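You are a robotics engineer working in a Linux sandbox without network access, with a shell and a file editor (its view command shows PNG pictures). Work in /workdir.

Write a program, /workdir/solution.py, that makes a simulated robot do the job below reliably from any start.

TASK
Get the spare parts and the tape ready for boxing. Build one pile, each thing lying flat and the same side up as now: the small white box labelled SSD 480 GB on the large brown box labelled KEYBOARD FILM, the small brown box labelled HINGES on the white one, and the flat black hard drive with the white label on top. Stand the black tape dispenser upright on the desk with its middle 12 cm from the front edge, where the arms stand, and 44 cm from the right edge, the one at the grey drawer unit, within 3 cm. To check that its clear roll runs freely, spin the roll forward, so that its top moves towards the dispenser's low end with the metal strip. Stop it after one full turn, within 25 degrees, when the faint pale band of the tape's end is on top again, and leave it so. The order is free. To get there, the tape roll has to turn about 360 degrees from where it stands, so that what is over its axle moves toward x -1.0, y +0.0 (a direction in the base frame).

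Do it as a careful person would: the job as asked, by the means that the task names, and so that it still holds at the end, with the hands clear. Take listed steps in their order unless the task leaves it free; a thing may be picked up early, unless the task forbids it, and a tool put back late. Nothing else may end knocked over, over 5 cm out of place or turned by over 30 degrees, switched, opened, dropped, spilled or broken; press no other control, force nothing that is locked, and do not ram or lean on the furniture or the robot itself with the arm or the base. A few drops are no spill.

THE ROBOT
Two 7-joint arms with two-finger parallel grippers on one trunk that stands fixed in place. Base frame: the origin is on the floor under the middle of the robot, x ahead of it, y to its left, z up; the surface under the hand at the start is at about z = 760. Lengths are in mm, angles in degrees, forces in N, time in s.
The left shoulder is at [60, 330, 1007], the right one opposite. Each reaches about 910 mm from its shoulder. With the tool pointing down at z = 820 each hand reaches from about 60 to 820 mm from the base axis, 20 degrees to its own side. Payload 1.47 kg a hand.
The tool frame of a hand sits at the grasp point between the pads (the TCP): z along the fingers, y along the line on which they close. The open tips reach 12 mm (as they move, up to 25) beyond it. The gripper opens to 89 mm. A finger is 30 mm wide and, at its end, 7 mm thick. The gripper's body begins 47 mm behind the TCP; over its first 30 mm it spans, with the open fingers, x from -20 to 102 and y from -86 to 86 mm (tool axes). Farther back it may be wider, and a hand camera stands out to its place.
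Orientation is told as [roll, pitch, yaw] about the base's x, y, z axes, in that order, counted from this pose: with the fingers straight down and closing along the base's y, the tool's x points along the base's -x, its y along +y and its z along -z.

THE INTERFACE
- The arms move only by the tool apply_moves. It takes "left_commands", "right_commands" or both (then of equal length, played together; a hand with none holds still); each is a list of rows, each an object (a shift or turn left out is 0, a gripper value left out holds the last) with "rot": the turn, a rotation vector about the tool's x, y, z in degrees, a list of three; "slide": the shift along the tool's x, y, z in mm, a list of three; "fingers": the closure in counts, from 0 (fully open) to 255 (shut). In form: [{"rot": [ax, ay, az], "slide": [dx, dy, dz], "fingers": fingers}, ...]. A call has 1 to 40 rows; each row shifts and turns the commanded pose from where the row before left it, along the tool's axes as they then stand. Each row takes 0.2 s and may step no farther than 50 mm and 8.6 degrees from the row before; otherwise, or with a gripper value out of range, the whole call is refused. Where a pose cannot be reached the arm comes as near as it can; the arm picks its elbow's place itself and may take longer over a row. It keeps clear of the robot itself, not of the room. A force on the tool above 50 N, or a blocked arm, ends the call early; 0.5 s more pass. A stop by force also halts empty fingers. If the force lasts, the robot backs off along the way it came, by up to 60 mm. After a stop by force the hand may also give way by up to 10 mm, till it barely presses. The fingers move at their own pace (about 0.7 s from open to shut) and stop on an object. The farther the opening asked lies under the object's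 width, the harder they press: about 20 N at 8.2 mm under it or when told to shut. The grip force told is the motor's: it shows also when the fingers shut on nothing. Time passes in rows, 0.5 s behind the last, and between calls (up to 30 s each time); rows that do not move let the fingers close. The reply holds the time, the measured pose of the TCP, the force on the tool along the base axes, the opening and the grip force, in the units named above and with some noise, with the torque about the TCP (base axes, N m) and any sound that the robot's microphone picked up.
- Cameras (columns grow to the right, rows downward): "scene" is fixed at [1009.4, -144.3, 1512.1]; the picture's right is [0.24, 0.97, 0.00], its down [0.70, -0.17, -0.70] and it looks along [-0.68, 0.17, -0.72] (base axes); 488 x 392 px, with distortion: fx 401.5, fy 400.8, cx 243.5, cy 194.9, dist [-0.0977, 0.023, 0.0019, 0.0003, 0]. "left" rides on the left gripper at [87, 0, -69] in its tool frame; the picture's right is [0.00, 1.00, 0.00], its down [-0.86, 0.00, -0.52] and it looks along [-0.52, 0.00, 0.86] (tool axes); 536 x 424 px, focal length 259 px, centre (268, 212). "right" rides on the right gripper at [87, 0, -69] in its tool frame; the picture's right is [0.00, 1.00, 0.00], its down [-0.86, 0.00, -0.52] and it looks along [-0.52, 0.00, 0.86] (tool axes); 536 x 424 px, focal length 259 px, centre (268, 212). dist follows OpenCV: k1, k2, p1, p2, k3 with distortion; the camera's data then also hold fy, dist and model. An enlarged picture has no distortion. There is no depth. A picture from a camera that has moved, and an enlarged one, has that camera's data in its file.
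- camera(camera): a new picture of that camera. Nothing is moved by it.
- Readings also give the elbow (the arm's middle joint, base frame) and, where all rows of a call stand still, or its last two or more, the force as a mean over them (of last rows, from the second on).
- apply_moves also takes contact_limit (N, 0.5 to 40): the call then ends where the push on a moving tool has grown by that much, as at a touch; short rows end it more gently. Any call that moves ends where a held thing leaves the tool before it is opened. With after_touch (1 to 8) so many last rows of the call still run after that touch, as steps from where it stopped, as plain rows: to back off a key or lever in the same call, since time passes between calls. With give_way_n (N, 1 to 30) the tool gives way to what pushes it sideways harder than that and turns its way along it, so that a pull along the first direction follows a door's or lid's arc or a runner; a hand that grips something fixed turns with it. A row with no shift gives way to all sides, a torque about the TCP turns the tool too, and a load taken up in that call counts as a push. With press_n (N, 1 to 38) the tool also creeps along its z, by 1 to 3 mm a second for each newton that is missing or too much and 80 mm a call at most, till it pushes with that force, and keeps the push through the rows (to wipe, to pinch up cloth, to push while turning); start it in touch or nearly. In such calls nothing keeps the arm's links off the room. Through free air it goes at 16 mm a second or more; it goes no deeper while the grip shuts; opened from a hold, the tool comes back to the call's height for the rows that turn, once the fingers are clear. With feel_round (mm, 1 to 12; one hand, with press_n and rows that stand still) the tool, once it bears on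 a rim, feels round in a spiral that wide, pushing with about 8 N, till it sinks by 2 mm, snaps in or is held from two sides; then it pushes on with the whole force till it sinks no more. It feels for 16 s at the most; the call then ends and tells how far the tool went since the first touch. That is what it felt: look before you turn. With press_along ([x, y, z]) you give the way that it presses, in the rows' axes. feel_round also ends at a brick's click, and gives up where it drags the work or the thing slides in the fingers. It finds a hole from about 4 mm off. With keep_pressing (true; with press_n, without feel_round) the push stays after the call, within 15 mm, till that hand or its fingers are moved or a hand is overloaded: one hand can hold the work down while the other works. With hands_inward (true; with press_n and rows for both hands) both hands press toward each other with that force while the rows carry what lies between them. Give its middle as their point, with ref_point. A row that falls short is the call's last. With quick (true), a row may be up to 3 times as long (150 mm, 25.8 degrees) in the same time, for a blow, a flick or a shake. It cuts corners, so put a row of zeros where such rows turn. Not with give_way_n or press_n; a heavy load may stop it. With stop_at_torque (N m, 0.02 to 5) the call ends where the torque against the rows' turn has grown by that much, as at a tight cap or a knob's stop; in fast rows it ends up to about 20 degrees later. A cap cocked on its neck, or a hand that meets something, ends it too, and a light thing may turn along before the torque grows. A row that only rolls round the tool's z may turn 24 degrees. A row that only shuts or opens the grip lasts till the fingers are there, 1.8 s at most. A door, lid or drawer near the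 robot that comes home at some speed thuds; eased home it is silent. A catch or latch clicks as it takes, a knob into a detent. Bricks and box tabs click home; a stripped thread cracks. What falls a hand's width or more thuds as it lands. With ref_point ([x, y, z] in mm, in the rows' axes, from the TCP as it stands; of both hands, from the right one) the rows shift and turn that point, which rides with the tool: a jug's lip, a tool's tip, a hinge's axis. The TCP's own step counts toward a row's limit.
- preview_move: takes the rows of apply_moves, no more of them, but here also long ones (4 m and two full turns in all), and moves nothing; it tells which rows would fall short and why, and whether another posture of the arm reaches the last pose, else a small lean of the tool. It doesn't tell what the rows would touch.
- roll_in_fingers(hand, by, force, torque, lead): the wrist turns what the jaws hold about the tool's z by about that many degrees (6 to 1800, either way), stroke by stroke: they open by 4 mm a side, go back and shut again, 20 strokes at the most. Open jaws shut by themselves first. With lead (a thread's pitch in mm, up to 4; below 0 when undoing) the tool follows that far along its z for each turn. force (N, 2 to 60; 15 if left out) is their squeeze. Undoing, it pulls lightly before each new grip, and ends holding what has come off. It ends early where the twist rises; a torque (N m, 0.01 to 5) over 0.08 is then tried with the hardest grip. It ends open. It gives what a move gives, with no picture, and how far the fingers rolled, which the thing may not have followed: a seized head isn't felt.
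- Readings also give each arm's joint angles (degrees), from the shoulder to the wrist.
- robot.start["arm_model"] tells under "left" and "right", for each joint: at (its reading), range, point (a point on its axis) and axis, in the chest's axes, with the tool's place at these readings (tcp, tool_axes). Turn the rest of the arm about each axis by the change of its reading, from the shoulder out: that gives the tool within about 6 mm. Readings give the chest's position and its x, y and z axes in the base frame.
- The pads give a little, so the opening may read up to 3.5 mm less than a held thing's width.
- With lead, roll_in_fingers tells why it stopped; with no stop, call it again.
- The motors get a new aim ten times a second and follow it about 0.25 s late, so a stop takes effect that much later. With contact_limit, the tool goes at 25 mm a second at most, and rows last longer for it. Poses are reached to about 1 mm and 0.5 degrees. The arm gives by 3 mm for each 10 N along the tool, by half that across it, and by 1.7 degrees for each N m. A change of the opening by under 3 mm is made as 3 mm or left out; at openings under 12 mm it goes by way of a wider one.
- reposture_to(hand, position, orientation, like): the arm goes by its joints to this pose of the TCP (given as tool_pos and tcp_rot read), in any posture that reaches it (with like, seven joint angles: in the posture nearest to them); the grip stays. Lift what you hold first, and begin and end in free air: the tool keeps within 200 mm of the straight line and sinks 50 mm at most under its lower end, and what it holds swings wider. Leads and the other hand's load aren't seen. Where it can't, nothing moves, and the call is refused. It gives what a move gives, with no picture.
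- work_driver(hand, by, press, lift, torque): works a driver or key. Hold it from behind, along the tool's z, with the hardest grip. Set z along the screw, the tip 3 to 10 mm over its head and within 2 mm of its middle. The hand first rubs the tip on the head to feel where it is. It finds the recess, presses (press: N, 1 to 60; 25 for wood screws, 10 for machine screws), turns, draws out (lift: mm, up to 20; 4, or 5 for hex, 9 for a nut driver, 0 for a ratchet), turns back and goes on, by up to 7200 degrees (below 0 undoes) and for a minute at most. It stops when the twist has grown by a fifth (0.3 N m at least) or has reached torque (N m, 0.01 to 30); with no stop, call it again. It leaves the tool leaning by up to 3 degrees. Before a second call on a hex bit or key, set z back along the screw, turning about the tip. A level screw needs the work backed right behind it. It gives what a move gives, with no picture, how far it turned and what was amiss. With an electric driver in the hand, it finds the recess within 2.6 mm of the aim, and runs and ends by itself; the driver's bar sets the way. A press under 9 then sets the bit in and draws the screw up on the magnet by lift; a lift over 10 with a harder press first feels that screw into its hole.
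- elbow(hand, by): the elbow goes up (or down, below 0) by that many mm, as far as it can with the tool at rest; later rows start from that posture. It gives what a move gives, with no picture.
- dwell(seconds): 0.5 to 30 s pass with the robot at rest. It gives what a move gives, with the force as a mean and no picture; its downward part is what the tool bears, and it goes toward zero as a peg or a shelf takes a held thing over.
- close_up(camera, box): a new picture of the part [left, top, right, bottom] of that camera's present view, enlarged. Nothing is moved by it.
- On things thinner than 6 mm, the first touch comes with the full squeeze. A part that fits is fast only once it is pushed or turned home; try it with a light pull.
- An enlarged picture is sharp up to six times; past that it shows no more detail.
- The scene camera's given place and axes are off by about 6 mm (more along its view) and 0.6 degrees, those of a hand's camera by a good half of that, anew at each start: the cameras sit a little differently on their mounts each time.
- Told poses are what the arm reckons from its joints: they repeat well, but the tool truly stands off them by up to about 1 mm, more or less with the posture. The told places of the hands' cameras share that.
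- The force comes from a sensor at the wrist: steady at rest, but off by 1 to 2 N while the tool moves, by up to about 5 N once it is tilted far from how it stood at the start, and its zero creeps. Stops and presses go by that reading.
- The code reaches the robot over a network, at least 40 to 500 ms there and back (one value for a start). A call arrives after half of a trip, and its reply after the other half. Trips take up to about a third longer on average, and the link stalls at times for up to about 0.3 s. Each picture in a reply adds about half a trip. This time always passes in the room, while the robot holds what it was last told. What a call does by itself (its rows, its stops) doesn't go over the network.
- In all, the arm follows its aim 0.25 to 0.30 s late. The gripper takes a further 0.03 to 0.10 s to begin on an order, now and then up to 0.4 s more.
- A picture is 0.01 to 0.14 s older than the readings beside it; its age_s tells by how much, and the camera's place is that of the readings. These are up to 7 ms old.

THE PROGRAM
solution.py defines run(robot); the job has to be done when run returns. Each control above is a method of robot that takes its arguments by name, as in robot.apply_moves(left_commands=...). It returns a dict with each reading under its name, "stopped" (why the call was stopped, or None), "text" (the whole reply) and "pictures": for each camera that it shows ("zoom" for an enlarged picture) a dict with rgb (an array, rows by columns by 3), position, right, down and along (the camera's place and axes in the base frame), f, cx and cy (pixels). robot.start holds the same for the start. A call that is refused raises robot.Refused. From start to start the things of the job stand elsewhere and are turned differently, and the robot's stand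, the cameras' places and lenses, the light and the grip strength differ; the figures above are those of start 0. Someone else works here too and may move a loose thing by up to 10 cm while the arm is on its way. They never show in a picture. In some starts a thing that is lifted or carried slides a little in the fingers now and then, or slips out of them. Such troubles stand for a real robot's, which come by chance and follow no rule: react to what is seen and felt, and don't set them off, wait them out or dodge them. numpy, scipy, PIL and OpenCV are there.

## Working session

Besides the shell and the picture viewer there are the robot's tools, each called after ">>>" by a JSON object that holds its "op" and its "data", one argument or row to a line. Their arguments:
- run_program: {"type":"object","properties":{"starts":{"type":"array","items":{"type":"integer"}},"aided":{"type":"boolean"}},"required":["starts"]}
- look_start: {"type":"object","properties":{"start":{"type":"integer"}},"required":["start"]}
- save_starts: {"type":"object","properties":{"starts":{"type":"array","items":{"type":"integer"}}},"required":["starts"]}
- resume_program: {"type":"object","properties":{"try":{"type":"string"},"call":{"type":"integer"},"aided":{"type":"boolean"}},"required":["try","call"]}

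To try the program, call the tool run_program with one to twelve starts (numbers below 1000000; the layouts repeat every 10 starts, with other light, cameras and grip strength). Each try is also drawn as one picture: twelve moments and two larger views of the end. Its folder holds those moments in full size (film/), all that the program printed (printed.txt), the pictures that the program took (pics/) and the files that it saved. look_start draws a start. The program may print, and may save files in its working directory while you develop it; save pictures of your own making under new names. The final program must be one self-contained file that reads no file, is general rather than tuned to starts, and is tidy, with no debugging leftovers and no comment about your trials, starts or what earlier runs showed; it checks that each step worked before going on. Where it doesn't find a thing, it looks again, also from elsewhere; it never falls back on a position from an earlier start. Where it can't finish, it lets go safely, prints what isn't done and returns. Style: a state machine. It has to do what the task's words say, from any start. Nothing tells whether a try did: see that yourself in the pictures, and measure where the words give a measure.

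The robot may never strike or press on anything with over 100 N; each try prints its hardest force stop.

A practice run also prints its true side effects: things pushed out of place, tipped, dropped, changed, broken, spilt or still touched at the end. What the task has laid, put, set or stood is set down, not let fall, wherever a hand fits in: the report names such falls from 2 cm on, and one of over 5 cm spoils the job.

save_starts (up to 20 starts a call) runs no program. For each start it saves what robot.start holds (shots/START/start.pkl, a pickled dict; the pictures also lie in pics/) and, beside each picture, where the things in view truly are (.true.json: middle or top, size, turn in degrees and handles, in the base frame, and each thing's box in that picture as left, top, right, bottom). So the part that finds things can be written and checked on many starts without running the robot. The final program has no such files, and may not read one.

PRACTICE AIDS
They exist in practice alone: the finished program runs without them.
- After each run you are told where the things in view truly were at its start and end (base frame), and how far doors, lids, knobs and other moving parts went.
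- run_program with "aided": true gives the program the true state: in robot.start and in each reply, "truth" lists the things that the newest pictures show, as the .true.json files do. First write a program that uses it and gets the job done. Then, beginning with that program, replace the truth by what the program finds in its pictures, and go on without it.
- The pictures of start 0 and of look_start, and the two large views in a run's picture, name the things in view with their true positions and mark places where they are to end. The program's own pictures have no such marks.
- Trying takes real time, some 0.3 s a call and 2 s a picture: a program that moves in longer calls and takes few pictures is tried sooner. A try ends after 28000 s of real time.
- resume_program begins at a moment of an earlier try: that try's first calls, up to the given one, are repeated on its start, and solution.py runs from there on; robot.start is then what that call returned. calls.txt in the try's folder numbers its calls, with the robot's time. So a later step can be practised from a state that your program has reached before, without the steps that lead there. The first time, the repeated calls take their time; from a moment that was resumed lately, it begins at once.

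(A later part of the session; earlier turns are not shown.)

View /tmp/ends.png

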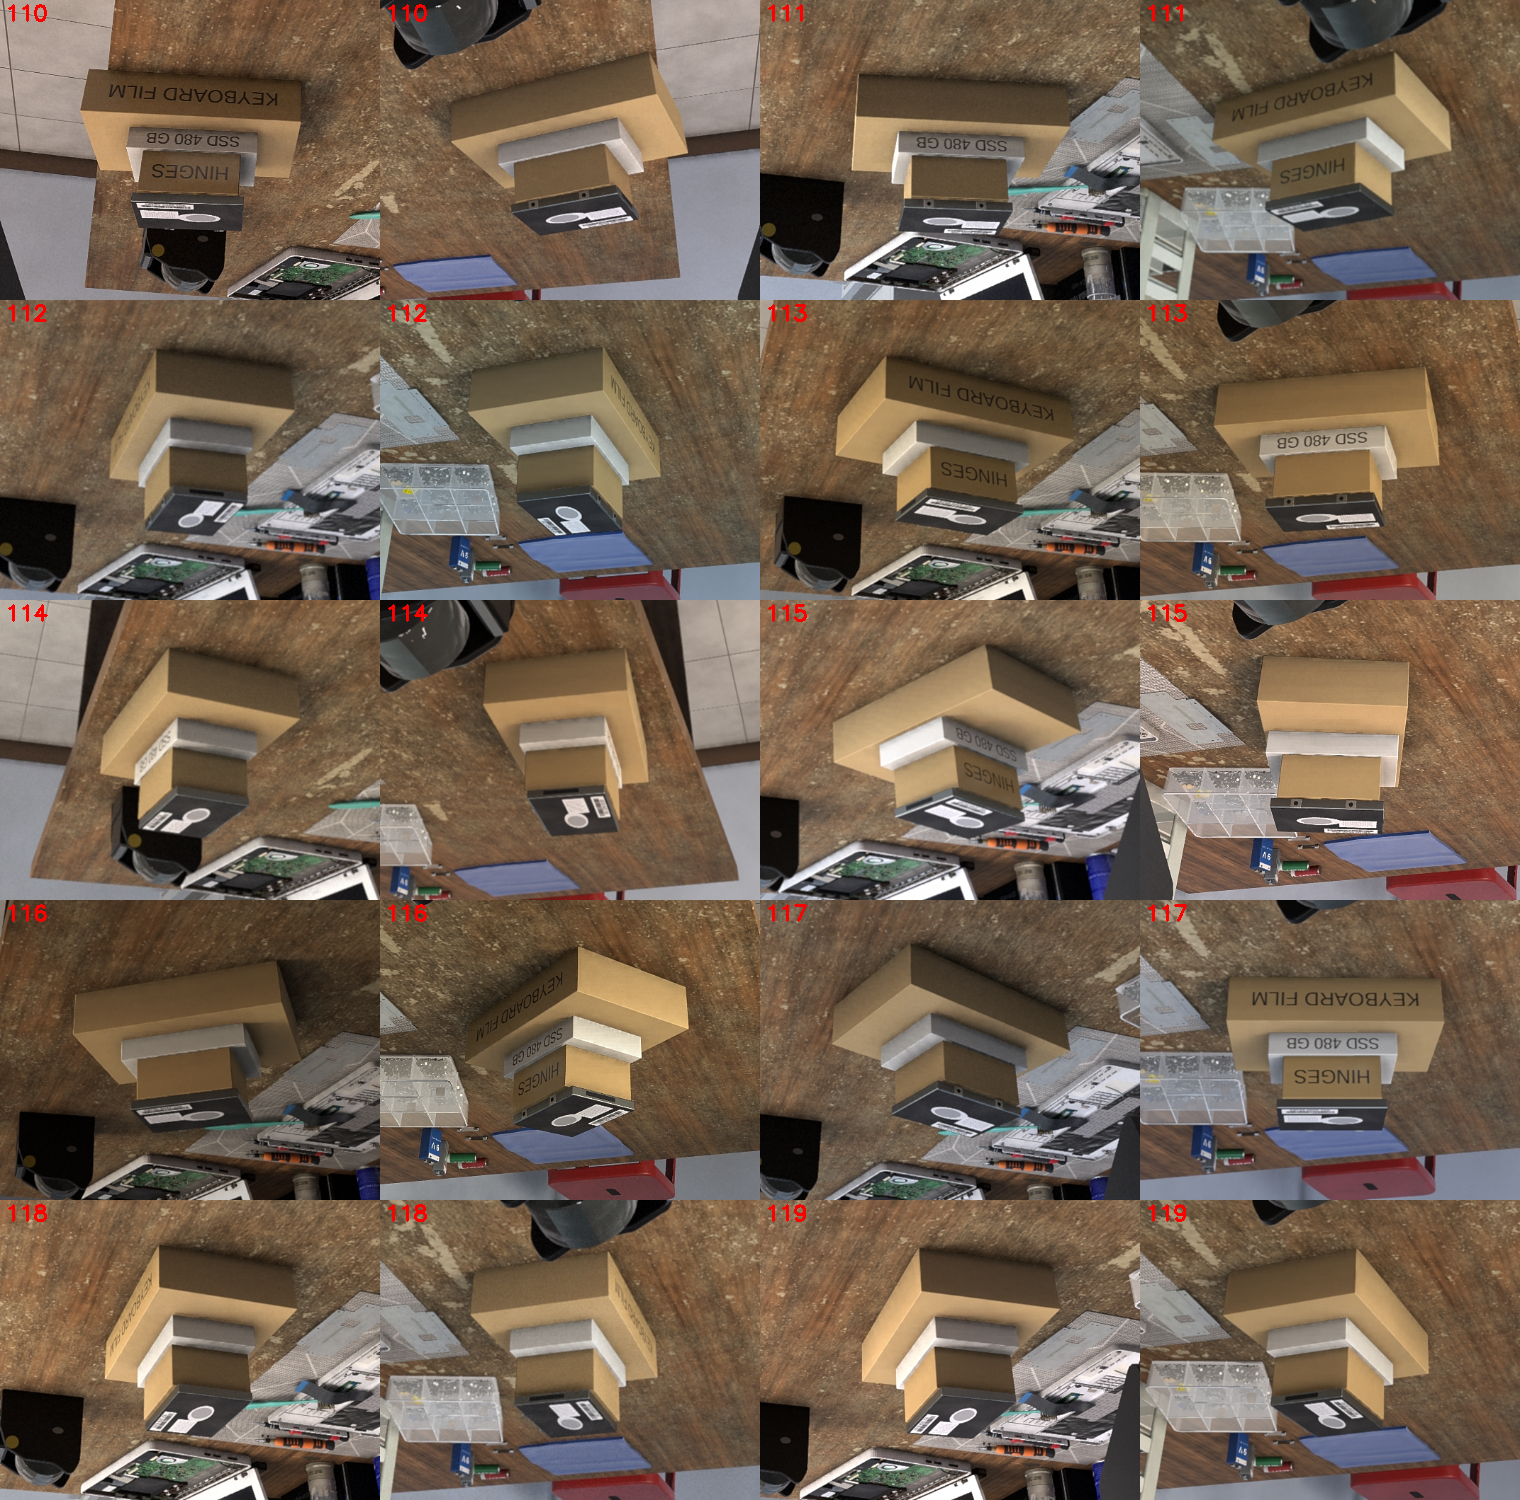

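View /workdir/runs/024_start116/film.png

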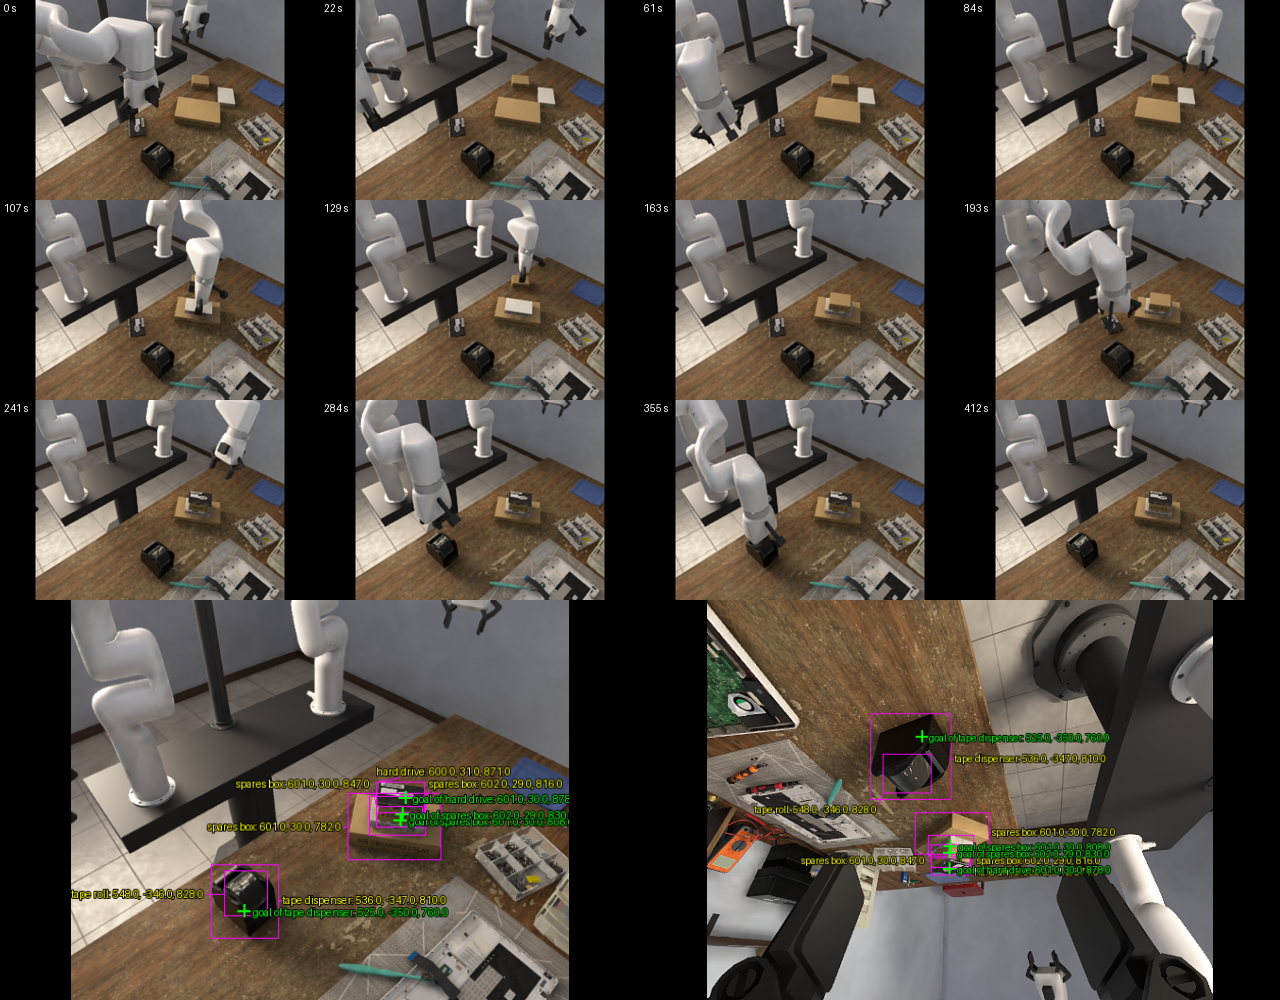

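>>> {"op": "run_program", "data": {
  "starts": [2040,3151,4262,5373,6484,7595,8606,9717,10828,11939],
  "aided": false
}}

```text
start 2040: the program ran to its end; ended at 295 s after 213 calls; force stops 0; side effects: none; picture: runs/025_start2040/film.png
truly, at the start (base frame, mm): tape roll middle [598.0, -176.0, 828.0], turned to -0.0 degrees (shut 0.0, open 360.0); spares box middle [431.0, 209.0, 771.0], turned -176.0 degrees; spares box middle [443.0, -1.0, 782.0], turned -170.0 degrees; spares box middle [499.0, 322.0, 780.0], turned 166.0 degrees; hard drive middle [423.0, -326.0, 764.0], turned 79.0 degrees; tape dispenser middle [586.0, -176.0, 810.0], turned -90.0 degrees; bare desk edge top [475.0, -40.0, 760.0], turned -90.0 degrees; old toothbrush middle [760.0, -193.0, 773.0], turned 37.0 degrees; keyboard ribbon middle [818.0, -135.0, 772.0], its own corners [[768.0, -122.0, 765.0], [768.0, -146.0, 769.0], [868.0, -149.0, 770.0], [870.0, -125.0, 770.0]], 100% lying open; touchpad bracket middle [748.0, 2.0, 762.0], turned -94.0 degrees; laptop fan middle [699.0, -448.0, 772.0], turned to -0.0 degrees (shut 0.0, open 360.0); red precision screwdriver middle [841.0, -271.0, 769.0], turned 86.0 degrees; woven work mat middle [873.0, -150.0, 761.0], turned -92.0 degrees; laptop top case middle [883.0, -121.0, 768.0], turned -93.0 degrees; orange precision screwdriver middle [859.0, -326.0, 768.0], turned 99.0 degrees
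truly, at the end (base frame, mm): tape roll middle [482.0, -300.0, 828.0], turned to 362.1 degrees (shut 0.0, open 360.0); spares box middle [443.0, -2.0, 816.0], turned -169.0 degrees; spares box middle [443.0, -1.0, 782.0], turned -170.0 degrees; spares box middle [443.0, -2.0, 847.0], turned -170.0 degrees; hard drive middle [444.0, -2.0, 871.0], turned 100.0 degrees; tape dispenser middle [470.0, -300.0, 810.0], turned -90.0 degrees; bare desk edge top [475.0, -40.0, 760.0], turned -90.0 degrees; laptop fan middle [699.0, -448.0, 772.0], turned to -0.0 degrees (shut 0.0, open 360.0); opened laptop middle [717.0, -543.0, 769.0], turned -100.0 degrees; microfibre cloth middle [718.0, 518.0, 763.0], its own corners [[629.0, 600.0, 763.0], [636.0, 434.0, 763.0], [802.0, 438.0, 763.0], [796.0, 604.0, 763.0]], 100% lying open
truly, parts that move: tape roll turns from 0 (shut) to 360 (open) degrees: -0 at the start, -0.2 to 362.1 on the way, 362.1 at the end; laptop fan turns from 0 (shut) to 360 (open) degrees: -0 at the start, -0 to -0 on the way, -0 at the end; laptop lid turns from 0 (shut) to 130 (open) degrees: 108.5 at the start, 108.5 to 108.5 on the way, 108.5 at the end
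The job is done.

start 3151: the program ran to its end; ended at 356 s after 228 calls; force stops 0; side effects: none; picture: runs/025_start3151/film.png
truly, at the start (base frame, mm): tape roll middle [577.0, -178.0, 828.0], turned to -0.0 degrees (shut 0.0, open 360.0); spares box middle [534.0, 331.0, 771.0], turned -159.0 degrees; spares box middle [593.0, -30.0, 782.0], turned 10.0 degrees; spares box middle [402.0, 328.0, 780.0], turned -74.0 degrees; hard drive middle [393.0, -190.0, 764.0], turned -120.0 degrees; tape dispenser middle [565.0, -178.0, 810.0], turned -90.0 degrees; bare desk edge top [475.0, -40.0, 760.0], turned -90.0 degrees; opened laptop middle [717.0, -543.0, 769.0], turned -100.0 degrees; laptop fan middle [699.0, -448.0, 772.0], turned to -0.0 degrees (shut 0.0, open 360.0); laptop lid middle [839.0, -565.0, 866.0], turned to 108.5 degrees (shut 0.0, open 130.0)
truly, at the end (base frame, mm): tape roll middle [482.0, -299.0, 828.0], turned to 360.1 degrees (shut 0.0, open 360.0); spares box middle [592.0, -30.0, 816.0], turned -170.0 degrees; spares box middle [593.0, -30.0, 782.0], turned 10.0 degrees; spares box middle [592.0, -32.0, 847.0], turned 10.0 degrees; hard drive middle [591.0, -31.0, 871.0], turned -80.0 degrees; tape dispenser middle [470.0, -299.0, 810.0], turned -90.0 degrees; bare desk edge top [475.0, -40.0, 760.0], turned -90.0 degrees; laptop fan middle [699.0, -448.0, 772.0], turned to -0.0 degrees (shut 0.0, open 360.0); opened laptop middle [717.0, -543.0, 769.0], turned -100.0 degrees
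truly, parts that move: tape roll turns from 0 (shut) to 360 (open) degrees: -0 at the start, -0.6 to 360.1 on the way, 360.1 at the end; laptop fan turns from 0 (shut) to 360 (open) degrees: -0 at the start, -0 to -0 on the way, -0 at the end; laptop lid turns from 0 (shut) to 130 (open) degrees: 108.5 at the start, 108.5 to 108.5 on the way, 108.5 at the end; top tower drawer slides from 0 (shut) to 95 (open) mm: 0 at the start, 0 to 0 on the way, 0 at the end; fourth tower drawer slides from 0 (shut) to 95 (open) mm: 0 at the start, 0 to 0 on the way, 0 at the end; bottom tower drawer slides from 0 (shut) to 95 (open) mm: 0 at the start, 0 to 0 on the way, 0 at the end; second tower drawer slides from 0 (shut) to 95 (open) mm: 56 at the start, 56 to 56 on the way, 56 at the end; third tower drawer slides from 0 (shut) to 95 (open) mm: 0 at the start, 0 to 0 on the way, 0 at the end
CARRY: the SSD box has slipped from the fingers
The job is done.

start 4262: the program ran to its end; ended at 324 s after 214 calls; force stops 0; side effects: none; picture: runs/025_start4262/film.png
truly, at the start (base frame, mm): tape roll middle [616.0, -265.0, 828.0], turned to -0.0 degrees (shut 0.0, open 360.0); spares box middle [499.0, 329.0, 771.0], turned 27.0 degrees; spares box middle [584.0, -2.0, 782.0], turned -88.0 degrees; spares box middle [448.0, 82.0, 780.0], turned 111.0 degrees; hard drive middle [404.0, -213.0, 764.0], turned 47.0 degrees; tape dispenser middle [604.0, -265.0, 810.0], turned -90.0 degrees; bare desk edge top [475.0, -90.0, 760.0], turned -90.0 degrees; touchpad bracket middle [748.0, -48.0, 762.0], turned -94.0 degrees; screw tray middle [813.0, 160.0, 776.0], turned -109.0 degrees
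truly, at the end (base frame, mm): tape roll middle [483.0, -347.0, 828.0], turned to 360.6 degrees (shut 0.0, open 360.0); spares box middle [584.0, -1.0, 816.0], turned 92.0 degrees; spares box middle [584.0, -2.0, 782.0], turned -88.0 degrees; spares box middle [584.0, -3.0, 847.0], turned 92.0 degrees; hard drive middle [582.0, -2.0, 871.0], turned 3.0 degrees; tape dispenser middle [471.0, -347.0, 810.0], turned -90.0 degrees; bare desk edge top [475.0, -90.0, 760.0], turned -90.0 degrees; laptop fan middle [699.0, -498.0, 772.0], turned to -0.0 degrees (shut 0.0, open 360.0); opened laptop middle [717.0, -593.0, 769.0], turned -100.0 degrees
truly, parts that move: tape roll turns from 0 (shut) to 360 (open) degrees: -0 at the start, -0.3 to 360.6 on the way, 360.6 at the end; laptop lid turns from 0 (shut) to 130 (open) degrees: 108.5 at the start, 108.5 to 108.5 on the way, 108.5 at the end; top tower drawer slides from 0 (shut) to 95 (open) mm: 0 at the start, 0 to 0 on the way, 0 at the end; fourth tower drawer slides from 0 (shut) to 95 (open) mm: 0 at the start, 0 to 0 on the way, 0 at the end; laptop fan turns from 0 (shut) to 360 (open) degrees: -0 at the start, -0 to -0 on the way, -0 at the end
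The job is done.

start 5373: the program ran to its end; ended at 316 s after 210 calls; force stops 0; side effects: none; picture: runs/025_start5373/film.png
truly, at the start (base frame, mm): tape roll middle [616.0, -197.0, 828.0], turned to -0.0 degrees (shut 0.0, open 360.0); spares box middle [580.0, 377.0, 771.0], turned -53.0 degrees; spares box middle [597.0, 26.0, 782.0], turned 172.0 degrees; spares box middle [432.0, 144.0, 780.0], turned 98.0 degrees; hard drive middle [481.0, -191.0, 764.0], turned -15.0 degrees; tape dispenser middle [604.0, -197.0, 810.0], turned -90.0 degrees; bare desk edge top [525.0, -40.0, 760.0], turned -90.0 degrees
truly, at the end (base frame, mm): tape roll middle [533.0, -299.0, 828.0], turned to 360.3 degrees (shut 0.0, open 360.0); spares box middle [598.0, 27.0, 816.0], turned -7.0 degrees; spares box middle [597.0, 26.0, 782.0], turned 172.0 degrees; spares box middle [598.0, 28.0, 847.0], turned 173.0 degrees; hard drive middle [598.0, 28.0, 871.0], turned 82.0 degrees; tape dispenser middle [521.0, -299.0, 810.0], turned -90.0 degrees; bare desk edge top [525.0, -40.0, 760.0], turned -90.0 degrees
truly, parts that move: tape roll turns from 0 (shut) to 360 (open) degrees: -0 at the start, -0.7 to 360.3 on the way, 360.3 at the end; laptop fan turns from 0 (shut) to 360 (open) degrees: -0 at the start, -0 to -0 on the way, -0 at the end; laptop lid turns from 0 (shut) to 130 (open) degrees: 108.5 at the start, 108.5 to 108.5 on the way, 108.5 at the end; top tower drawer slides from 0 (shut) to 95 (open) mm: 0 at the start, 0 to 0 on the way, 0 at the end; fourth tower drawer slides from 0 (shut) to 95 (open) mm: 0 at the start, 0 to 0 on the way, 0 at the end
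The job is done.

start 6484: the program ran to its end; ended at 339 s after 240 calls; force stops 0; side effects: none; picture: runs/025_start6484/film.png
truly, at the start (base frame, mm): tape roll middle [709.0, -230.0, 828.0], turned to -0.0 degrees (shut 0.0, open 360.0); spares box middle [637.0, 337.0, 771.0], turned -11.0 degrees; spares box middle [548.0, -30.0, 782.0], turned 83.0 degrees; spares box middle [588.0, 182.0, 780.0], turned 145.0 degrees; hard drive middle [537.0, -220.0, 764.0], turned 156.0 degrees; tape dispenser middle [697.0, -230.0, 810.0], turned -90.0 degrees
truly, at the end (base frame, mm): tape roll middle [584.0, -299.0, 828.0], turned to 361.9 degrees (shut 0.0, open 360.0); spares box middle [549.0, -31.0, 816.0], turned -97.0 degrees; spares box middle [548.0, -30.0, 782.0], turned 83.0 degrees; spares box middle [550.0, -32.0, 847.0], turned 83.0 degrees; hard drive middle [551.0, -29.0, 871.0], turned 173.0 degrees; tape dispenser middle [572.0, -299.0, 810.0], turned -91.0 degrees
truly, parts that move: tape roll turns from 0 (shut) to 360 (open) degrees: -0 at the start, -0.2 to 361.9 on the way, 361.9 at the end; laptop fan turns from 0 (shut) to 360 (open) degrees: -0 at the start, -0 to -0 on the way, -0 at the end; laptop lid turns from 0 (shut) to 130 (open) degrees: 108.5 at the start, 108.5 to 108.5 on the way, 108.5 at the end
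STROKE_ROLL: the finger tips met nothing at the height expected
The job is done.

start 7595: the program ran to its end; ended at 311 s after 211 calls; force stops 0; side effects: none; picture: runs/025_start7595/film.png
truly, at the start (base frame, mm): tape roll middle [710.0, -157.0, 828.0], turned to -0.0 degrees (shut 0.0, open 360.0); spares box middle [522.0, 332.0, 771.0], turned 151.0 degrees; spares box middle [693.0, 28.0, 782.0], turned 67.0 degrees; spares box middle [519.0, 77.0, 780.0], turned -133.0 degrees; hard drive middle [550.0, -199.0, 764.0], turned 165.0 degrees; tape dispenser middle [698.0, -157.0, 810.0], turned -90.0 degrees; bare desk edge top [575.0, -40.0, 760.0], turned -90.0 degrees
truly, at the end (base frame, mm): tape roll middle [581.0, -298.0, 828.0], turned to 363.1 degrees (shut 0.0, open 360.0); spares box middle [694.0, 30.0, 816.0], turned 157.0 degrees; spares box middle [693.0, 28.0, 782.0], turned 67.0 degrees; spares box middle [693.0, 31.0, 847.0], turned 156.0 degrees; hard drive middle [691.0, 33.0, 871.0], turned 67.0 degrees; tape dispenser middle [569.0, -298.0, 810.0], turned -90.0 degrees; bare desk edge top [575.0, -40.0, 760.0], turned -90.0 degrees
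truly, parts that move: tape roll turns from 0 (shut) to 360 (open) degrees: -0 at the start, -0 to 363.1 on the way, 363.1 at the end; laptop fan turns from 0 (shut) to 360 (open) degrees: -0 at the start, -0 to -0 on the way, -0 at the end; laptop lid turns from 0 (shut) to 130 (open) degrees: 108.5 at the start, 108.5 to 108.5 on the way, 108.5 at the end
The job is done.

start 8606: the program ran to its end; ended at 349 s after 241 calls; force stops 0; side effects: none; picture: runs/025_start8606/film.png
truly, at the start (base frame, mm): tape roll middle [669.0, -275.0, 828.0], turned to -0.0 degrees (shut 0.0, open 360.0); spares box middle [626.0, 235.0, 771.0], turned -53.0 degrees; spares box middle [601.0, 30.0, 782.0], turned 35.0 degrees; spares box middle [465.0, 220.0, 780.0], turned 41.0 degrees; hard drive middle [468.0, -224.0, 764.0], turned 57.0 degrees; tape dispenser middle [657.0, -275.0, 810.0], turned -90.0 degrees; bare desk edge top [525.0, -90.0, 760.0], turned -90.0 degrees
truly, at the end (base frame, mm): tape roll middle [533.0, -347.0, 828.0], turned to 361.8 degrees (shut 0.0, open 360.0); spares box middle [599.0, 28.0, 816.0], turned 35.0 degrees; spares box middle [601.0, 30.0, 782.0], turned 35.0 degrees; spares box middle [600.0, 28.0, 847.0], turned 35.0 degrees; hard drive middle [600.0, 28.0, 871.0], turned 125.0 degrees; tape dispenser middle [521.0, -347.0, 810.0], turned -90.0 degrees; bare desk edge top [525.0, -90.0, 760.0], turned -90.0 degrees
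truly, parts that move: tape roll turns from 0 (shut) to 360 (open) degrees: -0 at the start, -2 to 361.8 on the way, 361.8 at the end; laptop fan turns from 0 (shut) to 360 (open) degrees: -0 at the start, -0 to -0 on the way, -0 at the end; top tower drawer slides from 0 (shut) to 95 (open) mm: 0 at the start, 0 to 0 on the way, 0 at the end; laptop lid turns from 0 (shut) to 130 (open) degrees: 108.5 at the start, 108.5 to 108.5 on the way, 108.5 at the end; fourth tower drawer slides from 0 (shut) to 95 (open) mm: 0 at the start, 0 to 0 on the way, 0 at the end
STROKE_ROLL: the finger tips met nothing at the height expected
The job is done.

start 9717: the program ran to its end; ended at 325 s after 213 calls; force stops 0; side effects: none; picture: runs/025_start9717/film.png
truly, at the start (base frame, mm): tape roll middle [605.0, -186.0, 828.0], turned to -0.0 degrees (shut 0.0, open 360.0); spares box middle [515.0, 426.0, 771.0], turned 54.0 degrees; spares box middle [588.0, 119.0, 782.0], turned -19.0 degrees; spares box middle [402.0, 122.0, 780.0], turned 30.0 degrees; hard drive middle [456.0, -137.0, 764.0], turned -17.0 degrees; tape dispenser middle [593.0, -186.0, 810.0], turned -90.0 degrees; bare desk edge top [475.0, 10.0, 760.0], turned -90.0 degrees; opened laptop middle [717.0, -493.0, 769.0], turned -100.0 degrees; laptop fan middle [699.0, -398.0, 772.0], turned to -0.0 degrees (shut 0.0, open 360.0); laptop lid middle [839.0, -515.0, 866.0], turned to 108.5 degrees (shut 0.0, open 130.0); touchpad bracket middle [748.0, 52.0, 762.0], turned -94.0 degrees; screw tray middle [813.0, 260.0, 776.0], turned -109.0 degrees
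truly, at the end (base frame, mm): tape roll middle [483.0, -250.0, 828.0], turned to 362.2 degrees (shut 0.0, open 360.0); spares box middle [589.0, 120.0, 816.0], turned -18.0 degrees; spares box middle [588.0, 119.0, 782.0], turned -19.0 degrees; spares box middle [590.0, 121.0, 847.0], turned -18.0 degrees; hard drive middle [590.0, 122.0, 871.0], turned -108.0 degrees; tape dispenser middle [471.0, -250.0, 810.0], turned -90.0 degrees; bare desk edge top [475.0, 10.0, 760.0], turned -90.0 degrees; opened laptop middle [717.0, -493.0, 769.0], turned -100.0 degrees; laptop fan middle [699.0, -398.0, 772.0], turned to -0.0 degrees (shut 0.0, open 360.0)
truly, parts that move: tape roll turns from 0 (shut) to 360 (open) degrees: -0 at the start, -0 to 362.2 on the way, 362.2 at the end; laptop fan turns from 0 (shut) to 360 (open) degrees: -0 at the start, -0 to -0 on the way, -0 at the end; laptop lid turns from 0 (shut) to 130 (open) degrees: 108.5 at the start, 108.5 to 108.5 on the way, 108.5 at the end; top tower drawer slides from 0 (shut) to 95 (open) mm: 0 at the start, 0 to 0 on the way, 0 at the end; fourth tower drawer slides from 0 (shut) to 95 (open) mm: 0 at the start, 0 to 0 on the way, 0 at the end
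The job is done.

start 10828: the program ran to its end; ended at 309 s after 212 calls; force stops 0; side effects: none; picture: runs/025_start10828/film.png
truly, at the start (base frame, mm): tape roll middle [585.0, -186.0, 828.0], turned to -0.0 degrees (shut 0.0, open 360.0); spares box middle [574.0, 466.0, 771.0], turned 83.0 degrees; spares box middle [580.0, 50.0, 782.0], turned -90.0 degrees; spares box middle [432.0, 82.0, 780.0], turned 61.0 degrees; hard drive middle [395.0, -129.0, 764.0], turned -146.0 degrees; tape dispenser middle [573.0, -186.0, 810.0], turned -90.0 degrees; bare desk edge top [475.0, 10.0, 760.0], turned -90.0 degrees; opened laptop middle [717.0, -493.0, 769.0], turned -100.0 degrees; laptop fan middle [699.0, -398.0, 772.0], turned to -0.0 degrees (shut 0.0, open 360.0); laptop lid middle [839.0, -515.0, 866.0], turned to 108.5 degrees (shut 0.0, open 130.0); screw tray middle [813.0, 260.0, 776.0], turned -109.0 degrees; touchpad bracket middle [748.0, 52.0, 762.0], turned -94.0 degrees
truly, at the end (base frame, mm): tape roll middle [483.0, -250.0, 828.0], turned to 360.6 degrees (shut 0.0, open 360.0); spares box middle [581.0, 51.0, 816.0], turned 90.0 degrees; spares box middle [580.0, 50.0, 782.0], turned -90.0 degrees; spares box middle [580.0, 51.0, 847.0], turned 90.0 degrees; hard drive middle [580.0, 51.0, 871.0], turned -179.0 degrees; tape dispenser middle [471.0, -250.0, 810.0], turned -90.0 degrees; bare desk edge top [475.0, 10.0, 760.0], turned -90.0 degrees; opened laptop middle [717.0, -493.0, 769.0], turned -100.0 degrees; laptop fan middle [699.0, -398.0, 772.0], turned to -0.0 degrees (shut 0.0, open 360.0)
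truly, parts that move: tape roll turns from 0 (shut) to 360 (open) degrees: -0 at the start, -1.1 to 360.6 on the way, 360.6 at the end; laptop fan turns from 0 (shut) to 360 (open) degrees: -0 at the start, -0 to -0 on the way, -0 at the end; laptop lid turns from 0 (shut) to 130 (open) degrees: 108.5 at the start, 108.5 to 108.5 on the way, 108.5 at the end; top tower drawer slides from 0 (shut) to 95 (open) mm: 0 at the start, 0 to 0 on the way, 0 at the end; fourth tower drawer slides from 0 (shut) to 95 (open) mm: 0 at the start, 0 to 0 on the way, 0 at the end
The job is done.

start 11939: the program ran to its end; ended at 344 s after 230 calls; force stops 0; side effects: none; picture: runs/025_start11939/film.png
truly, at the start (base frame, mm): tape roll middle [534.0, -187.0, 828.0], turned to -0.0 degrees (shut 0.0, open 360.0); spares box middle [649.0, 316.0, 771.0], turned 91.0 degrees; spares box middle [642.0, 43.0, 782.0], turned 93.0 degrees; spares box middle [537.0, 378.0, 780.0], turned 25.0 degrees; hard drive middle [492.0, 53.0, 764.0], turned 172.0 degrees; tape dispenser middle [522.0, -187.0, 810.0], turned -90.0 degrees; bare desk edge top [525.0, -40.0, 760.0], turned -90.0 degrees; old toothbrush middle [810.0, -193.0, 773.0], turned 37.0 degrees; touchpad bracket middle [798.0, 2.0, 762.0], turned -94.0 degrees
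truly, at the end (base frame, mm): tape roll middle [532.0, -298.0, 828.0], turned to 361.8 degrees (shut 0.0, open 360.0); spares box middle [642.0, 42.0, 816.0], turned 93.0 degrees; spares box middle [642.0, 43.0, 782.0], turned 93.0 degrees; spares box middle [641.0, 42.0, 847.0], turned 93.0 degrees; hard drive middle [641.0, 43.0, 871.0], turned -177.0 degrees; tape dispenser middle [520.0, -298.0, 810.0], turned -90.0 degrees; bare desk edge top [525.0, -40.0, 760.0], turned -90.0 degrees
truly, parts that move: tape roll turns from 0 (shut) to 360 (open) degrees: -0 at the start, -0.6 to 361.8 on the way, 361.8 at the end; laptop fan turns from 0 (shut) to 360 (open) degrees: -0 at the start, -0 to -0 on the way, -0 at the end; laptop lid turns from 0 (shut) to 130 (open) degrees: 108.5 at the start, 108.5 to 108.5 on the way, 108.5 at the end; fourth tower drawer slides from 0 (shut) to 95 (open) mm: 0 at the start, 0 to 0 on the way, 0 at the end
GRASP: the fingers did not get down beside the hard drive
The job is done.
```

```bash
cd /workdir && cat dev/p2_arms.py; sed -n 318,408p dev/p3_job.py
```

```text
# ---------------------------------------------------------------- the arms

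FULL_GAP, GAP_PER_COUNT = 88.8, 0.35
FINGER_WIDTH = 30.0
FINGERS_DOWN = np.diag([-1.0, 1.0, -1.0])
# Shoulder to wrist with the elbow still well bent; and the wrist's place behind and beside the TCP.
ARM_SPAN, WRIST_BACK, WRIST_ASIDE = 632.0, 247.0, 76.0
WRIST_MARGIN = 22.0


class Trouble(Exception):
    """A step did not go as it should."""


def tip_depth(gap):
    """How far the finger tips reach beyond the TCP at this opening."""
    return float(np.interp(gap, (0, 26, 47, 61, 68, 75, 82, 88.8), (24.1, 24.5, 22.8, 20.5, 18.7, 16.9, 14.4, 12)))


def gripper_points(gap):
    """Points on those sides of the gripper that could meet something, in the tool frame."""
    tip = tip_depth(gap)
    profile = ((0, 0), (8, 0), (13, 12), (15, 22), (18, 32), (24, 40), (32, 47))
    fingers = [(x, side * (gap / 2 + out), tip - up) for x in np.linspace(-0.5, 0.5, 6) * FINGER_WIDTH
               for side in (-1, 1) for out, up in profile]
    return np.vstack([fingers, lattice((-21, 21, 5), (-87, 87, 19), (-47, -47, 1)),
                      lattice((30, 103, 8), (-25, 25, 6), (-47, -47, 1)),
                      lattice((-60, 50, 8), (-88, 88, 12), (-77, -77, 1))])


def finger_blocks(gap):
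    """Blocks round the fingers and their links, in the tool frame."""
    blocks = [block((-30, -90, -60), (30, 90, -45))]
    for side in (-1, 1):
        blocks.append(block((-16, side * (gap / 2 - 1), -45), (16, side * (gap / 2 + 16), tip_depth(gap) + 3)))
        blocks.append(block((-16, side * gap / 2, -50), (18, side * 90, -22)))
    return blocks


@dataclass(frozen=True)
class Pose:
    """A pose of the TCP. The camera looks towards the bearing yaw; lean lifts the camera's side.

    For a tumbled thing the whole pose has that thing's tilt, and so has its way up.
    """
    pos: np.ndarray
    yaw: float
    lean: float = 0.0
    tilt: tuple = (0.0, 0.0)

    @property
    def axes(self):
        return tipping(self.tilt) @ turn_z(self.yaw) @ tipping((0.0, self.lean)) @ FINGERS_DOWN

    @property
    def up(self):
        return tipping(self.tilt)[:, 2]

    def to_base(self, points):
        return points @ self.axes.T + self.pos

    def shifted(self, by):
        return replace(self, pos=self.pos + by)

    def raised(self, by):
        return self.shifted(by * self.up)

    def at_height(self, z):
        return self.raised((z - self.pos[2]) / self.up[2])

    def towards(self, other, share):
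        def mix(here, there):
            return here + share * np.subtract(there, here)

        return Pose(mix(self.pos, other.pos), mix(self.yaw, other.yaw), mix(self.lean, other.lean),
                    tuple(mix(self.tilt, other.tilt)))

    def turn_to(self, other):
        """An upper bound of the angle turned on the way to the other pose."""
        return math.hypot(other.yaw - self.yaw, other.lean - self.lean) + math.dist(self.tilt, other.tilt)


class Hand:
    """One arm with its gripper and camera. It keeps track of the pose that it was last told."""

    def __init__(self, robot, name, readings):
        self.robot, self.name, self.readings = robot, name, readings
        self.side = 1 if name == "left" else -1
        self.shoulder = np.add(readings["chest position"], robot.start["arm_model"][name]["point"][1])
        self.lens = Lens()
        self.told_pos, self.told_axes = self.pos, self.axes

    def read(self, what):
        return self.readings[f"{self.name}_{what}"]

    @property
    def pos(self):
        return np.array(self.read("tool_pos"), float)

    @property
    def axes(self):
        return Rotation.from_euler("xyz", self.read("tcp_rot"), degrees=True).as_matrix() @ FINGERS_DOWN

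    @property
    def gap(self):
        return self.read("finger_gap")

    @property
    def pose(self):
        """The told pose, its yaw wound as far as the wrist is."""
        yaw, roll, lean = Rotation.from_matrix(self.told_axes @ FINGERS_DOWN).as_euler("ZXY", degrees=True)
        tilt = turn_z(yaw)[:2, 0] * (roll if abs(roll) > 2 else 0.0)
        wound = bearing(self.pos - self.shoulder) + 180 + self.side * self.read("joint angles")[6]
        return Pose(self.told_pos, wound + wrap(yaw - wound), lean, tuple(tilt))

    def wrist_turn(self, pose):
        """The wrist's turn at the pose, from 0 at one end of its range to 360 at the other."""
        return (pose.yaw - bearing(pose.pos - self.shoulder)) % 360

    def wound(self, pose):
        return replace(pose, yaw=bearing(pose.pos - self.shoulder) + self.wrist_turn(pose))

    def stretch(self, pose):
        along = pose.axes[:, 2]
        arm = pose.pos - WRIST_BACK * along - self.shoulder
        return math.hypot(np.linalg.norm(np.cross(arm, along)) - WRIST_ASIDE, arm @ along)

    def reaches(self, pose):
        return self.stretch(pose) < ARM_SPAN and abs(self.wrist_turn(pose) - 180) < 180 - WRIST_MARGIN

    def within_reach(self, pose):
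        """The pose, drawn back towards the shoulder as far as is needed to reach it."""
        inward = turn_z(bearing(self.shoulder - pose.pos))[:, 0]
        nearer = (pose.shifted(back * inward) for back in range(0, 600, 5))
        return next((near for near in nearer if self.stretch(near) < ARM_SPAN), pose)

    def send(self, rows, **options):
        """Plays the rows; returns why they were stopped, or None."""
        for first in range(0, len(rows), 40):
            reply = self.robot.apply_moves(**{f"{self.name}_commands": rows[first:first + 40]}, **options)
            self.readings.update(reply)
            if reply["stopped"]:
                return reply["stopped"]
        return None

    def follow(self, way, speed, **options):
        """Moves from the told pose through the poses of the way; returns why it was stopped, or None."""
        way = [self.pose] + list(way)
        efforts = [max(math.dist(a.pos, b.pos) / (0.2 * speed), a.turn_to(b) / 8) for a, b in zip(way, way[1:])]
        marks = np.cumsum([0] + efforts) + 1e-6 * np.arange(len(way))
        ramp = [] if options or marks[-1] < 2 else [0.3, 0.65]
        paces = np.array(ramp + [1.0] * math.ceil(marks[-1] - 2 * sum(ramp)) + ramp[::-1])
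        rows, pos, axes = [], self.told_pos, self.told_axes
        for place in np.interp(np.cumsum(paces) / paces.sum() * marks[-1], marks, np.arange(len(way))):
            index = min(int(place), len(way) - 2)
            pose = way[index].towards(way[index + 1], place - index)
            rows.append({"rot": Rotation.from_matrix(axes.T @ pose.axes).as_rotvec(degrees=True).tolist(),
                         "slide": (axes.T @ (pose.pos - pos)).tolist()})
            pos, axes = pose.pos, pose.axes
        stopped = self.send(rows, **options)
        # The readings scatter round the told pose, so they only correct it in part unless they are far off.
        twist = Rotation.from_matrix(axes.T @ self.axes).as_rotvec(degrees=True)
        trust = 1.0 if stopped or np.linalg.norm(self.pos - pos) > 2.5 or np.linalg.norm(twist) > 1.5 else 0.4
        self.told_pos = pos + trust * (self.pos - pos)
        self.told_axes = axes @ Rotation.from_rotvec(trust * twist, degrees=True).as_matrix()
        return stopped

    def is_at(self, pose, within):
        twist = Rotation.from_matrix(pose.axes.T @ self.axes).magnitude()
        return np.linalg.norm(self.pos - pose.pos) < within and math.degrees(twist) < within

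    def go(self, *way, speed=220.0, within=4.0):
        """Moves through free air and makes sure that it got there."""
        for _ in range(3):
            stopped = self.follow(way, speed)
            if stopped:
                raise Trouble(f"the {self.name} hand was stopped: {stopped}")
            if self.is_at(way[-1], within):
                return
            way = way[-1:]
        if not self.is_at(way[-1], 4.0):
            raise Trouble(f"the {self.name} hand fell short of its aim")

    def swing(self, pose):
        """A long move, on which the arm draws in wherever the turning hand would be out of reach."""
        start, end = self.pose, self.wound(pose)
        self.go(*(self.within_reach(start.towards(end, share)) for share in np.linspace(0.1, 1, 10)))

    def tuck_elbow(self, z):
        """Rises to z and puts the elbow back over the arm, if it has wandered to where the joints lack room."""
        if abs(self.read("joint angles")[2]) > 40:
            self.rise(z)
            like = [-self.side * bearing(self.pos - self.shoulder), 0, 0, 105, 0, 85,
                    self.side * (self.wrist_turn(self.pose) - 180)]
            with contextlib.suppress(self.robot.Refused):
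                self.readings.update(self.robot.reposture_to(
                    hand=self.name, position=self.read("tool_pos"), orientation=self.read("tcp_rot"), like=like))
                self.told_pos, self.told_axes = self.pos, self.axes

    def shift(self, by, speed, **options):
        return self.follow([self.pose.shifted(by)], speed, **options)

    def lower(self, z, speed, force):
        """Goes straight down to z, or till it meets something with that force; tells whether it was stopped."""
        drop = self.told_pos[2] - z
        return drop > 0.2 and self.shift(-drop * UP, speed, contact_limit=force) is not None

    def rise(self, z):
        if self.pos[2] < z - 5:
            stopped = self.follow([self.within_reach(self.pose.at_height(z))], 150.0)
            if stopped:
                raise Trouble(f"the {self.name} hand was stopped: {stopped}")

    def stroke(self, start, way, force):
        """Sets the shut finger tips down at the start and draws them along the way; returns how far they went."""
        if self.gap > 2:
            self.set_gap(0)
        self.go(self.wound(start.raised(10)), speed=150.0, within=1.5)
        if not self.lower(start.pos[2] - 6, 8.0, 2.0) or self.pos[2] > start.pos[2] + 6:
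            raise Trouble("the finger tips met nothing at the height expected")
        before = self.pos
        self.shift(way, 18.0, press_n=force)
        moved = self.pos - before
        self.shift(20 * UP, 40.0)
        return moved

    def set_gap(self, gap):
        counts = 255 if gap <= 0 else max(0, round((FULL_GAP - gap) / GAP_PER_COUNT))
        self.send([{"fingers": counts}])

    def blocks(self, whole):
        """Blocks round the fingers, or round the whole hand and wrist, in the base frame."""
        blocks = finger_blocks(self.gap)
        if whole:
            blocks += [block((-70, -70, -330), (70, 70, -45)), block((20, -30, -110), (105, 30, -45))]
        return [points @ self.axes.T + self.pos for points in blocks]


    def stand(self, aside=0.0):
        """The dispenser at its place, with its low end towards the robot."""
        return Thing(DISPENSER, self.desk.point(FROM_FRONT, FROM_RIGHT + aside), self.desk.yaw)

    def stands(self):
        if not self.known(DISPENSER):
            return False
        thing = self.things[DISPENSER]
        return thing.apart(self.stand()) < STAND_TOLERANCE and abs(wrap(thing.yaw - self.desk.yaw)) < 15

    def targets(self, name):
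        """Where a thing belongs: the choices with their costs, and the box that it goes on."""
        if name == DISPENSER:
            return [(self.stand(aside), 2 * abs(aside)) for aside in (0, -8, -16, 8, 16)], None
        base = self.things[PILE[PILE.index(name) - 1]]
        foot = np.append(base.foot[:2], base.top)
        return [(Thing(name, foot, base.yaw + turn), 6 if turn % 180 else 0) for turn in (0, 90, 180, 270)], base.name

    def free_spots(self, name):
        """Bare places on the desk, clear of all but the named thing, from the middle outwards."""
        spots = [self.desk.point(depth, across) for depth in (90, 160) for across in range(200, 1200, 50)]
        obstacles = self.others(name) + ([] if name in (None, DISPENSER) else [self.stand()])
        around = lattice((-70, 70, 9), (-70, 70, 9), (0, 0, 1))
        own = [self.things[name]] if self.known(name) else []
        return sorted((spot for spot in spots if all(other.distance([spot]) > 115 for other in obstacles)
                       and (mean_look("warm", spot + around, self.first_views, self.others(None) + own) or 0) > 0.9),
                      key=lambda spot: abs(spot[1]))

    def plan(self, thing, targets, base, others):
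        return plan_move(thing, targets, base, others, self.hands, self.failures)

    def plan_detour(self, name):
        """A move to a free spot, of the thing itself or of one in its way, after which it can be moved."""
        for loose in [name] + [key for key in GRIPS if key != name]:
            if not self.known(loose) or (loose in PILE and self.in_pile(loose)) or self.tries[loose] >= MOST_TRIES:
                continue
            rest = [other for other in self.others(name) if other.name != loose]
            if loose != name and not self.plan(self.things[name], *self.targets(name), rest):
                continue
            thing = self.things[loose]
            turns = (0,) if loose == DISPENSER else (0, 90, 180, 270)
            for spot in sorted(self.free_spots(loose), key=lambda spot: np.linalg.norm(spot - thing.foot))[:12]:
                places = [(Thing(loose, spot, self.desk.yaw + turn), 0) for turn in turns]
                move = self.plan(thing, places, None, self.others(loose))
                if move and (self.plan(move.target, *self.targets(name), rest) if loose == name
                             else self.plan(self.things[name], *self.targets(name), rest + [move.target])):
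                    return move
        return None

    def plan_drag(self, name):
        """A drag after which a thing that lies too close to another can be gripped."""
        thing, others = self.things[name], self.others(name)
        if name == DISPENSER or not thing.flat or thing.foot[2] > self.desk.z + 3 or self.covered(name):
            return None
        for drag in drags(thing, others, self.hands):
            moved = thing.changed(drag.way[:2])
            if self.desk.to_own(moved.foot)[0] > 50 and self.plan(moved, *self.targets(name), others):
                return drag
        return None

    # ---- the states

    def survey(self):
        """Both hands look over the desk for all things, and from other places if one is not found."""
        views = []
        for stations in (STATIONS, OTHER_STATIONS):
            for hand in self.hands[::-1]:
                self.travel(hand, self.station(hand, stations[0]))
            for hand in self.hands:
                for place in stations:
                    self.travel(hand, self.station(hand, place))
                    views.append(self.picture(hand))
                self.park(hand)
            if self.desk is None:
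                self.first_views = self.first_views[:2] + views
                z = calibrate(self.first_views, NOMINAL_DESK_Z, 6.0)
                self.desk = z and find_desk(self.first_views, z)
            if self.desk and self.refresh(views, SIZES, math.inf):
                break
        self.missing = set(self.lost)
        return State.CHOOSE if self.desk else State.FINISH

    def feel_desk(self):
        """A light touch on a bare spot gives the desk's height, which the pictures only give roughly."""
        self.desk_felt = True
        hand = self.hands[1]
        poses = [Pose(spot + UP * 50, 180.0) for spot in self.free_spots(None)]
        for pose in sorted(filter(hand.reaches, poses), key=hand.stretch)[:3]:
            self.hover(hand, pose, self.desk.z)
            under = pose.at_height(self.desk.z).to_base(lattice((-25, 25, 6), (-65, 65, 14), (0, 0, 1)))
```

```bash
cd /workdir && head -5 runs/025_start6484/calls.txt | cut -c1-300; for s in 6484 8606 11939; do echo == $s; cat runs/025_start$s/printed.txt | cut -c1-200; done; sed -n 118,175p runs/025_start6484/calls.txt | cut -c1-170
```

```text
1 7.8 s apply_moves
2 11.3 s apply_moves
3 13.1 s reposture_to
4 13.9 s apply_moves
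5 14.0 s camera
== 6484
STROKE_ROLL: the finger tips met nothing at the height expected
The job is done.
== 8606
STROKE_ROLL: the finger tips met nothing at the height expected
The job is done.
== 11939
GRASP: the fingers did not get down beside the hard drive
The job is done.
118 192.9 s apply_moves
119 193.9 s apply_moves
120 194.7 s apply_moves
121 194.8 s camera
122 197.3 s apply_moves
123 197.3 s camera
124 199.9 s apply_moves
125 199.9 s camera
126 200.1 s close_up
127 201.6 s apply_moves
128 203.2 s apply_moves
129 205.5 s apply_moves
130 207.5 s apply_moves
131 209.1 s apply_moves
132 210.1 s apply_moves
133 210.9 s apply_moves
134 211.0 s camera
135 211.2 s close_up
136 212.8 s apply_moves
137 215.1 s apply_moves
138 217.1 s apply_moves
139 218.7 s apply_moves
140 219.5 s apply_moves
141 220.3 s apply_moves
142 220.4 s camera
143 220.5 s close_up
144 222.2 s apply_moves
145 224.8 s apply_moves
146 226.4 s apply_moves
147 228.1 s apply_moves
148 229.1 s apply_moves
149 229.1 s camera
150 231.6 s apply_moves
151 231.7 s camera
152 234.9 s apply_moves
153 235.7 s apply_moves
154 235.8 s camera
155 237.5 s apply_moves
156 237.6 s camera
157 238.5 s apply_moves
158 242.1 s apply_moves
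159 243.1 s apply_moves
160 244.7 s apply_moves
161 246.4 s apply_moves
162 247.8 s apply_moves
163 249.9 s apply_moves
164 250.9 s apply_moves
165 253.1 s apply_moves
166 254.1 s apply_moves
167 254.9 s apply_moves
168 255.0 s camera
169 257.5 s apply_moves
170 257.6 s camera
171 259.9 s apply_moves
172 259.9 s camera
173 260.1 s close_up
174 261.6 s apply_moves
175 263.2 s apply_moves
```

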